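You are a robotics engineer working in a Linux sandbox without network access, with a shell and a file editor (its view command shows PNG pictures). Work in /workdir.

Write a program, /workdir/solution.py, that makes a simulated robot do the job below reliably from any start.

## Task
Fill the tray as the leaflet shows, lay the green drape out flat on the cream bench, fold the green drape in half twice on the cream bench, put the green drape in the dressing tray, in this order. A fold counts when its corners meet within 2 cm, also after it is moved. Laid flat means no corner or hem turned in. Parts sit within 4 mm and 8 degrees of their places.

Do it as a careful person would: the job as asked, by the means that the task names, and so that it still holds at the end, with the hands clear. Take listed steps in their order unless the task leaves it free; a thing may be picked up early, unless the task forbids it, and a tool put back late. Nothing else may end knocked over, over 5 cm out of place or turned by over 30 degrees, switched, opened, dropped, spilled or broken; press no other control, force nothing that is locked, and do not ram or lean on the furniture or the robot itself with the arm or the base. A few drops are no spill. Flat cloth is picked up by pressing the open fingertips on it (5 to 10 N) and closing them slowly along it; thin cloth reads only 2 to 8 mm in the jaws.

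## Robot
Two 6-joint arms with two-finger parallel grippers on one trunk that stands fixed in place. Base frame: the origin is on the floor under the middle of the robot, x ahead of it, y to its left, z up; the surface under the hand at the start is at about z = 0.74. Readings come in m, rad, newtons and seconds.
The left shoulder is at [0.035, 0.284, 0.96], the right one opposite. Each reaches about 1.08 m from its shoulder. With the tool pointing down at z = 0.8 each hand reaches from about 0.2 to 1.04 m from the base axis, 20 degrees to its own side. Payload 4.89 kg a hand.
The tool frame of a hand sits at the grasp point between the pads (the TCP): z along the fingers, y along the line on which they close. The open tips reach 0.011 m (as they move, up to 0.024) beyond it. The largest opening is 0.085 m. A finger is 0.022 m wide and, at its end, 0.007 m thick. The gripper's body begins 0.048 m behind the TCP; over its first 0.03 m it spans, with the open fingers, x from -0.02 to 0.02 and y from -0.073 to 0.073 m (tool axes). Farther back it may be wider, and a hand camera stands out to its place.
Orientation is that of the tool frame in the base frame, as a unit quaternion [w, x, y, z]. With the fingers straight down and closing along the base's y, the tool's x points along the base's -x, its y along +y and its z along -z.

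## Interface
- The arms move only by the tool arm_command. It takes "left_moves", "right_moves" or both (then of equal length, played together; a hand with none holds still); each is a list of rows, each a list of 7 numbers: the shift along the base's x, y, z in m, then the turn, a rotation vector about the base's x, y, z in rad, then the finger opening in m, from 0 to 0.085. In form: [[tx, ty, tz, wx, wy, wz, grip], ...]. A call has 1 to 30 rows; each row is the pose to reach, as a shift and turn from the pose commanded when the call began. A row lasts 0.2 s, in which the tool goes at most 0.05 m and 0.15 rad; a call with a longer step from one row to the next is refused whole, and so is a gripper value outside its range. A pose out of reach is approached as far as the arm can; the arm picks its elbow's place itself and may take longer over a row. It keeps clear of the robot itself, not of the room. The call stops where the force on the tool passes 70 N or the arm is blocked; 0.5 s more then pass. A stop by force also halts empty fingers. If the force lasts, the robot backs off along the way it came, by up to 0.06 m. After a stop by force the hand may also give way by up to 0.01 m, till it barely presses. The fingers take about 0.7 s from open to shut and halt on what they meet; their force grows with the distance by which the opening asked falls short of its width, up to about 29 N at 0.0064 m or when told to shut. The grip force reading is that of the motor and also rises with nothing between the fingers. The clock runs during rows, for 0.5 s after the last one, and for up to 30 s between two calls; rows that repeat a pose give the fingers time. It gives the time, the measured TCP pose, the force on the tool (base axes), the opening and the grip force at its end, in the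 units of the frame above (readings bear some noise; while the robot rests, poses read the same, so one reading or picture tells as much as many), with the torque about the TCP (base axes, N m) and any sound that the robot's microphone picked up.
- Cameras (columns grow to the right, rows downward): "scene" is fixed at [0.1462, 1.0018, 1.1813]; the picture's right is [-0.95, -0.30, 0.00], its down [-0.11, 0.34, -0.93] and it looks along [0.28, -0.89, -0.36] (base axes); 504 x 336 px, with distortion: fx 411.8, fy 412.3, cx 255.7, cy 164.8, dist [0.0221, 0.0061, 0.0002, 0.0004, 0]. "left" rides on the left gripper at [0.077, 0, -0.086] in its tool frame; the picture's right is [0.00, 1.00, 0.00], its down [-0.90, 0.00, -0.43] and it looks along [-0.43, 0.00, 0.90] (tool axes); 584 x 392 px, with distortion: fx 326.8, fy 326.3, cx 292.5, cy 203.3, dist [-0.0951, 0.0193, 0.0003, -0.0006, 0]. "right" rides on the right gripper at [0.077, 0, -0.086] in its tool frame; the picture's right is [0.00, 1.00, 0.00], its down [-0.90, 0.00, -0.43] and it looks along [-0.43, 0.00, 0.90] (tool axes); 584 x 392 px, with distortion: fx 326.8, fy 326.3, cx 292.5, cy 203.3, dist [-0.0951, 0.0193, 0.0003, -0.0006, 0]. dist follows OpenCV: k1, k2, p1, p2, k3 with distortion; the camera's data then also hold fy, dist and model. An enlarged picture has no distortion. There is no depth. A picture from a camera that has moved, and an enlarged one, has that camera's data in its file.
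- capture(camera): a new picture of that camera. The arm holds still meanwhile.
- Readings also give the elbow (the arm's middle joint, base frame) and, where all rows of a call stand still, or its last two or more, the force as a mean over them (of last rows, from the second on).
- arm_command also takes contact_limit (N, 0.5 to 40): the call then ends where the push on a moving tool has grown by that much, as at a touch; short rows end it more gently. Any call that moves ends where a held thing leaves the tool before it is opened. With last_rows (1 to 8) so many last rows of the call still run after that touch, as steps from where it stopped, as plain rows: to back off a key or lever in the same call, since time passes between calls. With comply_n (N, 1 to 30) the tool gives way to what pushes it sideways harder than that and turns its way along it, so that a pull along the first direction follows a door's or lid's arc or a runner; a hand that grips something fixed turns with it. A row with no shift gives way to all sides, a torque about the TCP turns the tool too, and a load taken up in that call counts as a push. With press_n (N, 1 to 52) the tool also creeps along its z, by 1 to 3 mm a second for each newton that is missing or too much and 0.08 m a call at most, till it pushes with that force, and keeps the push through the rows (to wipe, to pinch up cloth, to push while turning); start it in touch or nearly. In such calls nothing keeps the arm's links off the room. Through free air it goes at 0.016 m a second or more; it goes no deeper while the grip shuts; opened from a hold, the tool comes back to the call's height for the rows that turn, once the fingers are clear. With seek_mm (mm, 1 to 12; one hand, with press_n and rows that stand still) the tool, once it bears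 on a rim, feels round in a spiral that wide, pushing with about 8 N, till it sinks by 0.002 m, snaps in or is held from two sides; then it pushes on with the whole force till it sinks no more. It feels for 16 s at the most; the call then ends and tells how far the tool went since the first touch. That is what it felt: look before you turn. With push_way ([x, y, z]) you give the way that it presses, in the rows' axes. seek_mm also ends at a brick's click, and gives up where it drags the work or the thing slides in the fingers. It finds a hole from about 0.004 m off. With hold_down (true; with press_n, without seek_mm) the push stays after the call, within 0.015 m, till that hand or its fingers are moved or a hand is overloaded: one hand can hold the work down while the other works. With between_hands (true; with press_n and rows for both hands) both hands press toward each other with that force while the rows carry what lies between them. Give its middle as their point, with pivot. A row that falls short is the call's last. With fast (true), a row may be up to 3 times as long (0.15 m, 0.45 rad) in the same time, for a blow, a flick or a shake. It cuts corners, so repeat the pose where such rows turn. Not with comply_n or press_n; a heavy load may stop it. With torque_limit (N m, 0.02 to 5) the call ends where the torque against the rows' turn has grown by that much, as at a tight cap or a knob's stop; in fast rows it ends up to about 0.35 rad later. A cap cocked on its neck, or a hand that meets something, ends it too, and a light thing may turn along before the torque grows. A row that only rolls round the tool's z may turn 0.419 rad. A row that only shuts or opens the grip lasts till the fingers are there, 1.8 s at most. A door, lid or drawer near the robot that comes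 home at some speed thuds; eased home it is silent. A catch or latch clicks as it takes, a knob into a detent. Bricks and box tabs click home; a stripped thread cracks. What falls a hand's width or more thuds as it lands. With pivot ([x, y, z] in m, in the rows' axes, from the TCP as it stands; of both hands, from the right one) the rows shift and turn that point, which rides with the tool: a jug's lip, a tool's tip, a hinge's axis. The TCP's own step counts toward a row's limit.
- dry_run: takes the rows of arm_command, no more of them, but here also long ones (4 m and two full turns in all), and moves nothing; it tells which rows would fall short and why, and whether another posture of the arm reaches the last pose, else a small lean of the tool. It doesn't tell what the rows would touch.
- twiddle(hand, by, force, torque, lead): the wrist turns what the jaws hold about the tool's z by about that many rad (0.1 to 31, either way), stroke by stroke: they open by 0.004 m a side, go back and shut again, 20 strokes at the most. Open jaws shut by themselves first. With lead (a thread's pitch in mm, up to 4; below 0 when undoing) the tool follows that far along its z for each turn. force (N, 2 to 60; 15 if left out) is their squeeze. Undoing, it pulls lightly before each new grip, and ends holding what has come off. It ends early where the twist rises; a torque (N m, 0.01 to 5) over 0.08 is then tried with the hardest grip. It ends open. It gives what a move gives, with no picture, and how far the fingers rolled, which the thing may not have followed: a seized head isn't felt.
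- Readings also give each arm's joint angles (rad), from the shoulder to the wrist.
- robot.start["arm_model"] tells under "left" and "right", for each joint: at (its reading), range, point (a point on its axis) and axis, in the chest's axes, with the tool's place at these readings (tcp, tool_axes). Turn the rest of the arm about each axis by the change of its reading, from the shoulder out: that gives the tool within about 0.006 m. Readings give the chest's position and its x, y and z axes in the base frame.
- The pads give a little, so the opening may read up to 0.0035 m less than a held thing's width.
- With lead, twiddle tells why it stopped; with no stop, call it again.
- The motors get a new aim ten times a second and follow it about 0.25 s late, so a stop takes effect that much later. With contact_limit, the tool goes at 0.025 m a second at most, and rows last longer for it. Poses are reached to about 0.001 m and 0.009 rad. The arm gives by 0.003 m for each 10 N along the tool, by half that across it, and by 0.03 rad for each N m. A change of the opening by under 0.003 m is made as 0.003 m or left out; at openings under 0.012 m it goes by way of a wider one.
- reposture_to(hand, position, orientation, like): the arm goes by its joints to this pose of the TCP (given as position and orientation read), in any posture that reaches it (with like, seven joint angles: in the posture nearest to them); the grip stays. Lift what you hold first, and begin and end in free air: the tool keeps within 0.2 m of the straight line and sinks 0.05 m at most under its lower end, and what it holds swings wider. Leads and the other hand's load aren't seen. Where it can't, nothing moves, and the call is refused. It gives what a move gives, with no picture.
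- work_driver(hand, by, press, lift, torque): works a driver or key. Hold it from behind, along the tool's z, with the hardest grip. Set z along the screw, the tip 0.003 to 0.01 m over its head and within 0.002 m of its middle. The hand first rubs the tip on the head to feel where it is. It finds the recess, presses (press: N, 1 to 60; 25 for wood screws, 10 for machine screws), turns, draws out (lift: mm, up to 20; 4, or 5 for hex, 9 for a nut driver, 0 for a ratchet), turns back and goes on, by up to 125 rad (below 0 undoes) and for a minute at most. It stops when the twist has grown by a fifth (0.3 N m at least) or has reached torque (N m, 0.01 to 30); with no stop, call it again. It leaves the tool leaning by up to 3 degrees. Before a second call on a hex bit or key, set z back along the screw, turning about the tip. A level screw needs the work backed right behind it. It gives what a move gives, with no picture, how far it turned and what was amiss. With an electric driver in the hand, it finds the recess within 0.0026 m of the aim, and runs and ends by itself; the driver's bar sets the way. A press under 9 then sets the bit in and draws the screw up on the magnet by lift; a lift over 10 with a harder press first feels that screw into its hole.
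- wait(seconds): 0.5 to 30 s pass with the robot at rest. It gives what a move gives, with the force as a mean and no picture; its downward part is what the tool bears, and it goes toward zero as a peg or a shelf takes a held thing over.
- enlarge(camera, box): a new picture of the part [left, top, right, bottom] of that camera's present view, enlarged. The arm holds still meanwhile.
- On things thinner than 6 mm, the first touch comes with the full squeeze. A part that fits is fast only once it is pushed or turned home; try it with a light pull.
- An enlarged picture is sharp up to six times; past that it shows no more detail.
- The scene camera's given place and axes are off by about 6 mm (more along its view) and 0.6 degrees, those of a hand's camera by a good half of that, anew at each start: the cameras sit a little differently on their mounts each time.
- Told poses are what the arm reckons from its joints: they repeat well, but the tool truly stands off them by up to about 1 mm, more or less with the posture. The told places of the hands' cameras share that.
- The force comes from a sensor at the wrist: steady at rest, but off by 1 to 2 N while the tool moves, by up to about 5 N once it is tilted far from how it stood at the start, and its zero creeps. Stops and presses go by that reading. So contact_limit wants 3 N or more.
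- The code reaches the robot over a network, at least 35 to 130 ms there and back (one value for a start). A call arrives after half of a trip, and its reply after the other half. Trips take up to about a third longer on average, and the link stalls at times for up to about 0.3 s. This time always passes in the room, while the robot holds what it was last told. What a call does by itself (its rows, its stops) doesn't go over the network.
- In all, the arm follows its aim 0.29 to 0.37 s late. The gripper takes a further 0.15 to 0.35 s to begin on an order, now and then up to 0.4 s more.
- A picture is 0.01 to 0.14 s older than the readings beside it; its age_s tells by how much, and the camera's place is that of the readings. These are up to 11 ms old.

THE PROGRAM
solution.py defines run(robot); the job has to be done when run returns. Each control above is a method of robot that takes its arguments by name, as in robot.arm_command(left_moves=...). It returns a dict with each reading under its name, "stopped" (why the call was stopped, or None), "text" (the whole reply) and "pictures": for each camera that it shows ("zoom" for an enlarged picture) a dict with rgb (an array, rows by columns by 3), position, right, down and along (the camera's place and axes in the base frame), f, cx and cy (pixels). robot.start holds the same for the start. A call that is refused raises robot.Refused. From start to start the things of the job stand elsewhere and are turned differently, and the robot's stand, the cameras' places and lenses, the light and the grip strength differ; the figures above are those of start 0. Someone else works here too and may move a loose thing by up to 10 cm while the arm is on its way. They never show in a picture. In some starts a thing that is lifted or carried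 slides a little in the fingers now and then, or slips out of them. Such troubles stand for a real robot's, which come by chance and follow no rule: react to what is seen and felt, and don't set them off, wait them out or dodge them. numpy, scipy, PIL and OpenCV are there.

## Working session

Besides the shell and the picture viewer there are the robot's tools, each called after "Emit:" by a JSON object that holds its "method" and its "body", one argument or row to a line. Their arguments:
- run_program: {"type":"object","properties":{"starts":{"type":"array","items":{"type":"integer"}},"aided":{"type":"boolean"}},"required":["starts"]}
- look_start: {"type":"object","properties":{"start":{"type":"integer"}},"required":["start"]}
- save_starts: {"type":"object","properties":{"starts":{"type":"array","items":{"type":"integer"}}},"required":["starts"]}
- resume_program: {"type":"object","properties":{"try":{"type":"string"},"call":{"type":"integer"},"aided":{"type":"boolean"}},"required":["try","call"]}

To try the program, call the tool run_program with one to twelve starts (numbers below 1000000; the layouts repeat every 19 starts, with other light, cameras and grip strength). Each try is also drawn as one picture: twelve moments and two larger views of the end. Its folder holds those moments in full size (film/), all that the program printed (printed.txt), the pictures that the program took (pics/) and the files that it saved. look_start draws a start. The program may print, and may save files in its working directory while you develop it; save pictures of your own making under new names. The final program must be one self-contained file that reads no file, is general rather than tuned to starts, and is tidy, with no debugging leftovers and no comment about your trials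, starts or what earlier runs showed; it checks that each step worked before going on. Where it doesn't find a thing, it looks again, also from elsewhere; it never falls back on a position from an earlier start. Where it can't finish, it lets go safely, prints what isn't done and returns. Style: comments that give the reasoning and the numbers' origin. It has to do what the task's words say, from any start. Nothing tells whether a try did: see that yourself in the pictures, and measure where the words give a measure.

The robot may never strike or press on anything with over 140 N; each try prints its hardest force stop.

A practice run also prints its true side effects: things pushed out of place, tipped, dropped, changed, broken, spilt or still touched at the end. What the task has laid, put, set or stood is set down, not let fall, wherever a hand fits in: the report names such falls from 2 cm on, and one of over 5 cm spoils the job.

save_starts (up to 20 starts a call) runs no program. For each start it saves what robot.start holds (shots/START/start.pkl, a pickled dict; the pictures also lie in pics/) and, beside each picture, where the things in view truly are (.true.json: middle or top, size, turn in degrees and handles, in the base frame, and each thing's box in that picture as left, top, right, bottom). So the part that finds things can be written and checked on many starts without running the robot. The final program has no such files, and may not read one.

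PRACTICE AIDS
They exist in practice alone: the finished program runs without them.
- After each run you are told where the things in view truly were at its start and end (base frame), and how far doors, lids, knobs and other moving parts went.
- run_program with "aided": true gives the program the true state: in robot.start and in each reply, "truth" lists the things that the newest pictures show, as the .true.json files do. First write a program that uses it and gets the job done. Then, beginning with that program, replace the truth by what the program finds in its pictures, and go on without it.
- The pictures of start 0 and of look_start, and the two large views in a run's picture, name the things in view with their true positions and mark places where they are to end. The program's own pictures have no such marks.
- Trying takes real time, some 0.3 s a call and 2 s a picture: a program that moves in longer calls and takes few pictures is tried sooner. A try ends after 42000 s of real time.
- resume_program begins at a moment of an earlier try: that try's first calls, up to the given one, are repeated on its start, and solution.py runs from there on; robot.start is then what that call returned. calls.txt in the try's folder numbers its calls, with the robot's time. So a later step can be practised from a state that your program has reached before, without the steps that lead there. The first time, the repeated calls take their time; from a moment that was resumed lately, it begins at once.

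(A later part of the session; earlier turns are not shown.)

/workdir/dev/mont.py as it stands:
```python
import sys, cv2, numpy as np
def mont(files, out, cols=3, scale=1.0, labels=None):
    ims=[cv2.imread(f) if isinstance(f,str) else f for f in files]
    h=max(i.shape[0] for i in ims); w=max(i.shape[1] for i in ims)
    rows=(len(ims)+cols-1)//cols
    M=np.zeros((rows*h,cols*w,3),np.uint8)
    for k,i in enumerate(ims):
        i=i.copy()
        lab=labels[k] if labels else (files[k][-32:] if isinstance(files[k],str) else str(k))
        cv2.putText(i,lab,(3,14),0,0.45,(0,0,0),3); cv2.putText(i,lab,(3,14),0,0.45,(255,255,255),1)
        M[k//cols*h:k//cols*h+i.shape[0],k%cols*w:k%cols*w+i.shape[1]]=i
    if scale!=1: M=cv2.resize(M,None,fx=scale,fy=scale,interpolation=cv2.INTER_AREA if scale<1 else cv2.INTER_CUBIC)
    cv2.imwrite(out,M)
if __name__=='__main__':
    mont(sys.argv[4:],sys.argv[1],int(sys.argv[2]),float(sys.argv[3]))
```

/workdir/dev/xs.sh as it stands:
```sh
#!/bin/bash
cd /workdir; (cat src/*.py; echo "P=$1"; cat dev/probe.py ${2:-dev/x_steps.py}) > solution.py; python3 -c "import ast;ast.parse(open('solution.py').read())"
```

```bash
cd /workdir; grep -E "STEP|Trace|Error|VIEW|SHORT" runs/060_start89/log.txt | sed 's/np.float64//g' | cut -c1-260; dev/xs.sh "dict(aim=-.005,aim2=-.004,ir=.025,steps='w50 L d46,9 c0,12 s a55,1 R g36,5! o0,8 s! u9,2 e45,8 h l13 v')" dev/x_tent.py
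```

```text
[0 0s] STEP {'aim': 0.004, 'aim2': 0.003, 'ir': 0.025, 'steps': 'w50 L d46,9 c0,12 s a55,1 R g36,5! o0,8 s! u9,2 e45,8 h l13 v'}
[3 534s] VIEW 1 halved area 0.49 sides [193, 382, 191, 393] flaw 7 shear -0.9 ('open', 0.5, 'dist', [5, 5, 391, 393, 396, 398])
[4 534s] STEP start ({'T1': [482, 437, 2], 'B1': [485, 442, 1], 'T2': [485, 44, 2], 'B2': [490, 46, 1]}, 'D', 398)
[4 534s] STEP mid [481.0, 246.8] [672.6, 246.9]
[14 558s] STEP g36,5 [2.0, 36.0] tips [(53.0), (5.0)] ({'T1': [503, 431, 2], 'B1': [505, 440, 1], 'T2': [509, 52, 2], 'B2': [511, 53, 1]}, 'D', 388)
[18 581s] STEP s [2.0, 8.4] tips [(53.0), (5.0)] ({'T1': [499, 415, 2], 'B1': [502, 433, 1], 'T2': [505, 64, 2], 'B2': [508, 62, 1]}, 'D', 371)
[22 589s] STEP h [2.0, 2.4] ({'T1': [437, 44, 61], 'B1': [448, 280, -41], 'T2': [443, 38, 58], 'B2': [515, 191, 1]}, 'D', 261)
[26 597s] STEP l [50.0, 50.4] ({'T1': [499, 25, 2], 'B1': [409, 284, -32], 'T2': [492, 36, 1], 'B2': [619, 198, 1]}, 'D', 276)
[34 608s] VIEW 2 quartered area 0.33 sides [180, 222, 283, 314] flaw 49 shear 80.4 ('open', 0.34, 'dist', [13, 205, 210, 229, 263, 276])
```

Emit:
{"method": "resume_program", "body": {
  "try": "032_start89",
  "call": 282,
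  "aided": true
}}

```text
start 89: the program ran to its end; ended at 605 s after 30 calls; force stops 0; side effects: none; picture: runs/061_start89/film.png
truly, at the start (base frame, m): steel gallipot middle [0.59, 0.136, 0.76], turned -71.0 degrees; steel gallipot middle [0.524, -0.213, 0.76], turned -111.0 degrees; small iodine vial middle [0.541, -0.072, 0.779], turned 180.0 degrees; small spirit vial middle [0.606, -0.468, 0.779], turned 3.0 degrees; capped suture tube middle [0.52, -0.414, 0.778], turned 144.0 degrees; green drape middle [0.741, 0.296, 0.759], its own corners [[0.703, 0.31, 0.741], [0.649, 0.202, 0.741], [0.809, 0.31, 0.741], [0.792, 0.441, 0.741]], 25% lying open; cream bench top [0.823, 0.021, 0.74], turned -90.0 degrees; dressing tray top [0.723, -0.164, 0.744], turned -90.0 degrees; dressing tray middle [0.723, -0.224, 0.751], turned -90.0 degrees
truly, at the end (base frame, m): steel gallipot middle [0.714, -0.336, 0.764], turned -74.0 degrees; steel gallipot middle [0.634, -0.336, 0.764], turned -110.0 degrees; small iodine vial middle [0.805, -0.329, 0.783], turned 180.0 degrees; small spirit vial middle [0.805, -0.389, 0.783], turned -58.0 degrees; capped suture tube middle [0.676, -0.396, 0.782], turned 144.0 degrees; green drape middle [0.595, 0.125, 0.744], its own corners [[0.5, 0.031, 0.743], [0.5, 0.033, 0.745], [0.512, 0.027, 0.741], [0.501, 0.034, 0.741]], 26% lying open; cream bench top [0.823, 0.021, 0.74], turned -90.0 degrees; dressing tray top [0.723, -0.164, 0.744], turned -90.0 degrees; dressing tray middle [0.723, -0.224, 0.751], turned -90.0 degrees
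```

```bash
cd /workdir; grep -E "STEP|Trace|Error|VIEW|SHORT" runs/061_start89/log.txt | sed 's/np.float64//g' | cut -c1-260; python3 dev/mont.py out/a.png 1 0.8 runs/060_start89/steps.png runs/061_start89/steps.png
```

```text
[0 0s] STEP {'aim': -0.005, 'aim2': -0.004, 'ir': 0.025, 'steps': 'w50 L d46,9 c0,12 s a55,1 R g36,5! o0,8 s! u9,2 e45,8 h l13 v'}
[3 534s] VIEW 1 halved area 0.49 sides [193, 382, 191, 393] flaw 7 shear -0.9 ('open', 0.5, 'dist', [5, 5, 391, 393, 396, 398])
[4 534s] STEP start ({'T1': [482, 437, 2], 'B1': [485, 442, 1], 'T2': [485, 44, 2], 'B2': [490, 46, 1]}, 'D', 398)
[4 534s] STEP mid [481.0, 237.8] [672.7, 240.3]
[14 553s] STEP g36,5 [4.8, 36.4] tips [(53.2), (5.0)] ({'T1': [504, 423, 2], 'B1': [507, 429, 1], 'T2': [503, 52, 2], 'B2': [508, 54, 1]}, 'D', 377)
[18 581s] STEP s [4.0, 4.0] tips [(53.2), (5.0)] ({'T1': [492, 398, 2], 'B1': [495, 403, 1], 'T2': [493, 73, 1], 'B2': [499, 72, 1]}, 'D', 331)
[22 589s] STEP h [4.0, 4.0] ({'T1': [397, 50, 73], 'B1': [413, 31, 69], 'T2': [433, 31, 74], 'B2': [415, 27, 70]}, 'D', 40)
[26 597s] STEP l [50.0, 50.0] ({'T1': [500, 33, 5], 'B1': [500, 31, 3], 'T2': [512, 27, 1], 'B2': [501, 34, 1]}, 'D', 14)
[30 605s] VIEW 2 quartered area 0.25 sides [197, 188, 197, 196] flaw 4 shear 4.5 ('open', 0.26, 'dist', [2, 3, 4, 12, 13, 14])
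```

View /workdir/out/a.png

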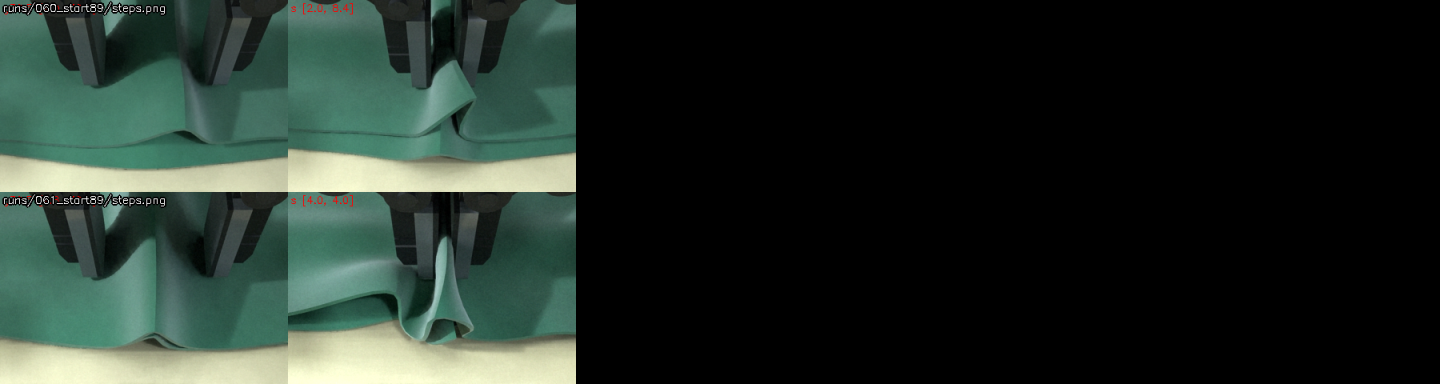

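```bash
cd /workdir
dev/xs.sh "dict(aim=.003,aim2=.003,il=.007,ir=.023,steps='w50 L d46,9 c0,12 s! a55,1 R g36,5! o0,8 s! u9,2 e45,8 h l13')" dev/x_tent.py
```

```text
(no output)
```

Emit:
{"method": "resume_program", "body": {
  "try": "032_start89",
  "call": 282,
  "aided": true
}}

```text
start 89: the program ran to its end; ended at 592 s after 28 calls; force stops 0; side effects: none; picture: runs/062_start89/film.png
truly, at the start (base frame, m): steel gallipot middle [0.59, 0.136, 0.76], turned -71.0 degrees; steel gallipot middle [0.524, -0.213, 0.76], turned -111.0 degrees; small iodine vial middle [0.541, -0.072, 0.779], turned 180.0 degrees; small spirit vial middle [0.606, -0.468, 0.779], turned 3.0 degrees; capped suture tube middle [0.52, -0.414, 0.778], turned 144.0 degrees; green drape middle [0.741, 0.296, 0.759], its own corners [[0.703, 0.31, 0.741], [0.649, 0.202, 0.741], [0.809, 0.31, 0.741], [0.792, 0.441, 0.741]], 25% lying open; cream bench top [0.823, 0.021, 0.74], turned -90.0 degrees; dressing tray top [0.723, -0.164, 0.744], turned -90.0 degrees; dressing tray middle [0.723, -0.224, 0.751], turned -90.0 degrees
truly, at the end (base frame, m): steel gallipot middle [0.714, -0.336, 0.764], turned -74.0 degrees; steel gallipot middle [0.634, -0.336, 0.764], turned -110.0 degrees; small iodine vial middle [0.805, -0.329, 0.783], turned 180.0 degrees; small spirit vial middle [0.805, -0.389, 0.783], turned -58.0 degrees; capped suture tube middle [0.676, -0.396, 0.782], turned 144.0 degrees; green drape middle [0.589, 0.132, 0.744], its own corners [[0.486, 0.042, 0.743], [0.495, 0.039, 0.745], [0.495, 0.043, 0.741], [0.488, 0.048, 0.741]], 26% lying open; cream bench top [0.823, 0.021, 0.74], turned -90.0 degrees; dressing tray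 top [0.723, -0.164, 0.744], turned -90.0 degrees; leaflet middle [0.995, -0.088, 0.873], turned -89.0 degrees; dressing tray middle [0.723, -0.224, 0.751], turned -90.0 degrees
```

```bash
cd /workdir; grep -E "STEP|Trace|Error|VIEW|SHORT" runs/062_start89/log.txt | sed 's/np.float64//g' | cut -c1-260
```

```text
[0 0s] STEP {'aim': 0.003, 'aim2': 0.003, 'il': 0.007, 'ir': 0.023, 'steps': 'w50 L d46,9 c0,12 s! a55,1 R g36,5! o0,8 s! u9,2 e45,8 h l13'}
[3 534s] VIEW 1 halved area 0.49 sides [193, 382, 191, 393] flaw 7 shear -0.9 ('open', 0.5, 'dist', [5, 5, 391, 393, 396, 398])
[4 534s] STEP start ({'T1': [482, 437, 2], 'B1': [485, 442, 1], 'T2': [485, 44, 2], 'B2': [490, 46, 1]}, 'D', 398)
[4 534s] STEP mid [481.0, 245.8] [672.6, 246.9]
[12 549s] STEP s [3.6, 50.4] tips [(2.3), (30.0)] ({'T1': [498, 434, 2], 'B1': [500, 439, 1], 'T2': [500, 48, 2], 'B2': [504, 50, 1]}, 'D', 391)
[16 554s] STEP g36,5 [3.6, 36.0] tips [(54.0), (5.0)] ({'T1': [504, 431, 2], 'B1': [507, 436, 1], 'T2': [510, 54, 2], 'B2': [515, 57, 1]}, 'D', 382)
[20 577s] STEP s [3.6, 3.6] tips [(54.0), (5.0)] ({'T1': [498, 412, 2], 'B1': [502, 421, 1], 'T2': [505, 66, 2], 'B2': [510, 67, 1]}, 'D', 355)
[24 584s] STEP h [3.6, 3.6] ({'T1': [402, 56, 70], 'B1': [434, 45, 54], 'T2': [446, 42, 61], 'B2': [432, 47, 53]}, 'D', 47)
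[28 592s] STEP l [50.4, 50.4] ({'T1': [495, 39, 5], 'B1': [486, 42, 3], 'T2': [495, 43, 1], 'B2': [488, 48, 1]}, 'D', 12)
```

View /workdir/runs/062_start89/steps.png

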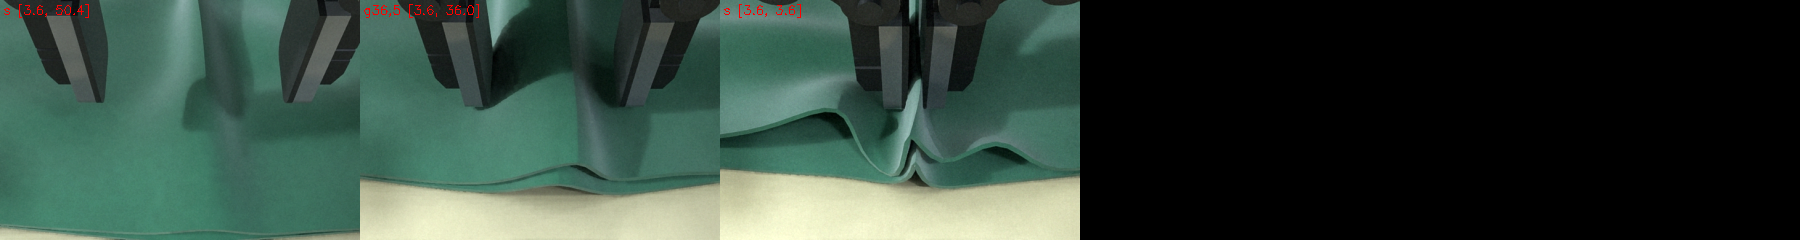

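```bash
cd /workdir
grep -vE "press \[|TRACK" runs/051_start125/log.txt | cut -c1-200 | tail -32; ls runs/051_start125/pics | tail -8; ls runs/051_start125
```

```text
[285 528s] >> Trying again: the drape is not to be seen whole
[296 541s] >> Trying again: the drape is not to be seen whole
[307 555s] >> Trying again: the drape is not to be seen whole
[318 568s] >> Trying again: the drape is not to be seen whole
[329 580s] >> Trying again: the drape is not to be seen whole
[340 591s] >> Trying again: the drape is not to be seen whole
[351 601s] >> Trying again: the drape is not to be seen whole
[362 614s] >> Trying again: the drape is not to be seen whole
[373 628s] >> Trying again: the drape is not to be seen whole
[384 640s] >> Trying again: the drape is not to be seen whole
[395 653s] >> Trying again: the drape is not to be seen whole
[406 663s] >> Trying again: the drape is not to be seen whole
[417 677s] >> Trying again: the drape is not to be seen whole
[428 689s] >> Trying again: the drape is not to be seen whole
[439 702s] >> Trying again: the drape is not to be seen whole
[450 714s] >> Trying again: the drape is not to be seen whole
[461 727s] >> Trying again: the drape is not to be seen whole
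[472 739s] >> Trying again: the drape is not to be seen whole
[483 752s] >> Trying again: the drape is not to be seen whole
[494 766s] >> Trying again: the drape is not to be seen whole
[494 766s] Traceback (most recent call last):
  File "solution.py", line 1341, in run
    try: _run(_Spy(robot))
         ~~~~^^^^^^^^^^^^^
  File "solution.py", line 1304, in run
    draper.work()
    ~~~~~~~~~~~^^
  File "solution.py", line 1281, in work
    raise GiveUp
<run_path>.GiveUp

[494 766s] END t 765.9 real 5265
537_left.json
537_left.png
540_left.json
540_left.png
542_left.json
542_left.png
544_left.json
544_left.png
calls.txt
film
film.png
log.txt
pics
printed.txt
solution.py
top01.pkl
top01_92.png
top02.pkl
top02_101.png
top03.pkl
top03_120.png
top04.pkl
top04_144.png
top05.pkl
top05_161.png
top06.pkl
top06_190.png
top07.pkl
top07_219.png
top08.pkl
top08_249.png
```

```bash
cd /workdir; for s in 117 121 129 113; do echo "=== $s"; grep -nE -B4 -A2 "SHORT|STOP the|STOP.*force|cannot get|was stopped" runs/051_start$s/log.txt | grep -vE "press \[|TRACK" | cut -c1-250 | head -30; done
```

```text
=== 117
71-[365 691s] VIEW 13 quartered area 0.25 sides [200, 189, 190, 205] flaw 13 shear 11.3 ('open', 0.25, 'dist', [6, 9, 13, 14, 16, 16])
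72-[386 717s] pinch heap {'left': (0.0, 42, [-3.0, -8.0])}
74:[390 722s] SHORT ['left hand out of reach, approached as far as the arm can: row 2 (row 2: the arm would meet the other arm; short by 0.025 m and 0.0 rad)']
75:[391 722s] >> Trying again: an arm cannot get there
76:[394 725s] STOP stopped in row 2 (left hand): the force on the tool passed its limit at 83 N (the readings are from after the  0.0499 0.0851
77:[394 725s] >> Trying again: the arm was stopped: stopped in row 2 (left hand): the force on the tool passed its limit at 83 N (the readings are from after the stop) (hand on the other arm); the commanded pose is now the measured one
78-[398 731s] VIEW 14 heap area 0.25 sides [201, 190, 191, 207] flaw 13 shear 11.2 ('open', 0.25, 'dist', [6, 9, 13, 14, 16, 16])
79-[406 744s] pinch heap {'left': (3.5, 44, [-1.0, 1.0])}
=== 121
46-[212 401s] VIEW 7 quartered area 0.27 sides [232, 202, 204, 188] flaw 34 shear 2.5 ('open', 0.27, 'dist', [13, 14, 57, 67, 70, 80])
47-[233 429s] pinch heap {'left': (0.0, 39, [-5.0, -5.0])}
49:[237 435s] SHORT ['left hand out of reach, approached as far as the arm can: row 2 (row 2: the arm would meet the other arm; short by 0.025 m and 0.0 rad)']
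50:[238 436s] >> Trying again: an arm cannot get there
51:[241 439s] STOP stopped in row 2 (right hand): the force on the tool passed its limit at 96 N (the readings are from after the 0.05 0.0851
52:[241 439s] >> Trying again: the arm was stopped: stopped in row 2 (right hand): the force on the tool passed its limit at 96 N (the readings are from after the stop) (hand on the other arm); the commanded pose is now the measured one
53-[245 445s] VIEW 8 heap area 0.27 sides [233, 203, 206, 190] flaw 34 shear 2.5 ('open', 0.27, 'dist', [13, 14, 57, 67, 70, 80])
54-[257 467s] pinch heap {'left': (4.0, 39, [-1.0, 1.0])}
=== 129
24-[123 217s] pinch kite {'right': (10.9, 17, [15.0, 6.0]), 'left': (2.0, 17, [-12.0, -3.0])}
26-[134 247s] VIEW 4 open area 0.43 sides [155, 417, 200, 464] flaw 85 shear -10.5 ('open', 0.44, 'dist', [116, 142, 145, 336, 394, 481])
27-[136 251s] STOP stopped in row 16 (left hand): the arm was blocked (arm near the other arm); the commanded pose is now the mea 0.0459 0.0459
28:[136 251s] >> Trying again: the arm was stopped: stopped in row 16 (left hand): the arm was blocked (arm near the other arm); the commanded pose is now the measured one
29-[139 258s] VIEW 5 open area 0.43 sides [155, 418, 199, 458] flaw 79 shear -11.2 ('open', 0.44, 'dist', [116, 142, 145, 336, 394, 481])
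30-[141 262s] STOP stopped in row 16 (left hand): the arm was blocked (arm near the other arm); the commanded pose is now the mea 0.0483 0.0483
31:[141 262s] >> Trying again: the arm was stopped: stopped in row 16 (left hand): the arm was blocked (arm near the other arm); the commanded pose is now the measured one
32-[144 269s] VIEW 6 open area 0.43 sides [155, 416, 201, 465] flaw 86 shear -11.3 ('open', 0.44, 'dist', [116, 142, 145, 336, 394, 481])
33-[150 288s] pinch heap {'left': (2.4, -20, [0.0, -0.0])}
--
148-[602 1259s] VIEW 28 open area 0.49 sides [339, 388, 339, 388] flaw 146 shear -0.1 ('open', 0.49, 'dist', [66, 288, 353, 354, 370, 391])
149-[603 1259s] dry left hand would fall short: row 3 (row 3: the arm would meet the other arm; short by 0.037 m and 0.157 rad; another posture of the
150-[603 1259s]   not possible {'right': [0.6, 0.3, 0.76, -131.46, -0.0, -0.0], 'left': [0.87, 0.13, 0.76, -101.78, -0.0, -0.0]}
151:[605 1264s] SHORT ['right hand out of reach, approached as far as the arm can: row 16 (row 16: the arm would meet the other arm; short by 0.011 m and 0.052 rad)']
152:[606 1265s] >> Trying again: an arm cannot get there
153-[611 1273s] VIEW 29 open area 0.49 sides [339, 388, 339, 388] flaw 146 shear 1.9 ('open', 0.49, 'dist', [66, 288, 353, 354, 370, 391])
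154-[612 1273s] dry left hand would fall short: row 3 (row 3: the arm would meet the other arm; short by 0.048 m and 0.209 rad; another posture of the
=== 113
1-[11 19s] tray [ 0.6729 -0.3244] -0.0 front 0.4 mount [ 0.07 -0.06  0.11] [1.5, 1.2, 8.0]
2-[17 32s] picked first gallipot err [1.8, 0.5] 0.05 yaw 0.0
3:[21 39s] STOP stopped in row 8 (right hand): the force on the tool passed its limit at 70 N (the readings are from after the 0.0851 0.0492
4:[21 39s] >> Trying again: the arm was stopped: stopped in row 8 (right hand): the force on the tool passed its limit at 70 N (the readings are from after the stop); the commanded pose is now the measured one
5-[28 53s] picked first gallipot err [1.3, 0.9] 0.0492 yaw 30.0
6-[32 59s] lowered -0.6 off [0.6, 0.1] vs tray [1.1, -1.3]
```

```bash
cd /workdir; head -30 runs/051_start113/log.txt | cut -c1-220; sed -n 14,24p runs/051_start113/calls.txt | cut -c1-260; ls runs/051_start113/pics | head -40 | tr '\n' ' '; python3 dev/mont.py out/a.png 3 1 runs/051_start125/pics/53[57]_left.png runs/051_start125/pics/54[024]_left.png runs/051_start125/top08_249.png
```

```text
[11 19s] tray [ 0.6729 -0.3244] -0.0 front 0.4 mount [ 0.07 -0.06  0.11] [1.5, 1.2, 8.0]
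[17 32s] picked first gallipot err [1.8, 0.5] 0.05 yaw 0.0
[21 39s] STOP stopped in row 8 (right hand): the force on the tool passed its limit at 70 N (the readings are from after the 0.0851 0.0492
[21 39s] >> Trying again: the arm was stopped: stopped in row 8 (right hand): the force on the tool passed its limit at 70 N (the readings are from after the stop); the commanded pose is now the measured one
[28 53s] picked first gallipot err [1.3, 0.9] 0.0492 yaw 30.0
[32 59s] lowered -0.6 off [0.6, 0.1] vs tray [1.1, -1.3]
[36 63s] seated True ([-1.0, 0.7], 0.764, 0)
[42 72s] >> Trying again: the second gallipot is not to be seen
[48 80s] >> Trying again: the second gallipot is not to be seen
[48 80s] >> gave up second gallipot
[54 92s] picked iodine vial err [0.5, -1.1] 0.0314 yaw 0.0
[55 93s] STOP stopped in row 5 (right hand): the held thing left the tool; the commanded pose is now the measured one 0.0851 0.0
[55 93s] >> Trying again: the load slipped out of the fingers
[62 103s] >> Trying again: the iodine vial is not to be seen
[62 103s] >> gave up iodine vial
[68 113s] picked spirit vial err [1.5, 1.4] 0.0314 yaw 0.0
[69 115s] STOP stopped in row 8 (right hand): the held thing left the tool; the commanded pose is now the measured one 0.0851 0.0
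[69 115s] >> Trying again: the load slipped out of the fingers
[76 124s] >> Trying again: the spirit vial is not to be seen
[76 124s] >> gave up spirit vial
[82 136s] picked suture tube err [2.5, -0.9] 0.0248 yaw 0.0
[86 142s] lowered 3.3 off [-0.2, -0.2] vs tray [2.0, -1.3]
[90 147s] seated True ([-1.9, 0.7], 0.782, 0)
[93 153s] VIEW 1 heap area 0.29 sides [272, 194, 259, 196] flaw 73 shear -26.8 ('open', 0.3, 'dist', [89, 119, 158, 169, 178, 288])
[99 162s] left mount [ 0.13 -0.07 -0.08] [1.0, 1.4, -0.3]
[102 166s] VIEW 2 heap area 0.29 sides [274, 195, 260, 196] flaw 73 shear -27.4 ('open', 0.3, 'dist', [89, 119, 158, 169, 178, 288])
[110 181s] pinch heap {'left': (2.2, 26, [-0.0, 1.0])}
[110 181s]    press [[('l', 7.9, 25.2, 44.8)], [('l', 8.0, 25.1, 44.8)], [('l', 7.0, 27.5, 2.2)]]
[114 191s] clearance 8.4 11.0
[123 211s] VIEW 3 kite area 0.40 sides [166, 453, 154, 511] flaw 75 shear -1.0 ('open', 0.41, 'dist', [132, 182, 227, 303, 360, 520])
14 24.7 s arm_command
15 24.9 s capture
16 29.4 s arm_command
17 31.6 s arm_command
18 34.8 s arm_command
19 34.9 s capture
20 36.3 s arm_command
21 39.0 s arm_command
22 40.4 s arm_command
23 42.9 s arm_command
24 43.0 s capture
000_left.json 000_left.png 000_right.json 000_right.png 000_scene.json 000_scene.png 003_right.json 003_right.png 006_right.json 006_right.png 008_right.json 008_right.png 011_right.json 011_right.png 014_right.json 014_right.png 016_right.json 016_right.png 019_right.json 019_right.png 024_right.json 024_right.png 030_right.json 030_right.png 033_right.json 033_right.png 038_right.json 038_right.png 045_right.json 045_right.png 048_right.json 048_right.png 050_right.json 050_right.png 053_right.json 053_right.png 055_right.json 055_right.png 057_right.json 057_right.png 
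```

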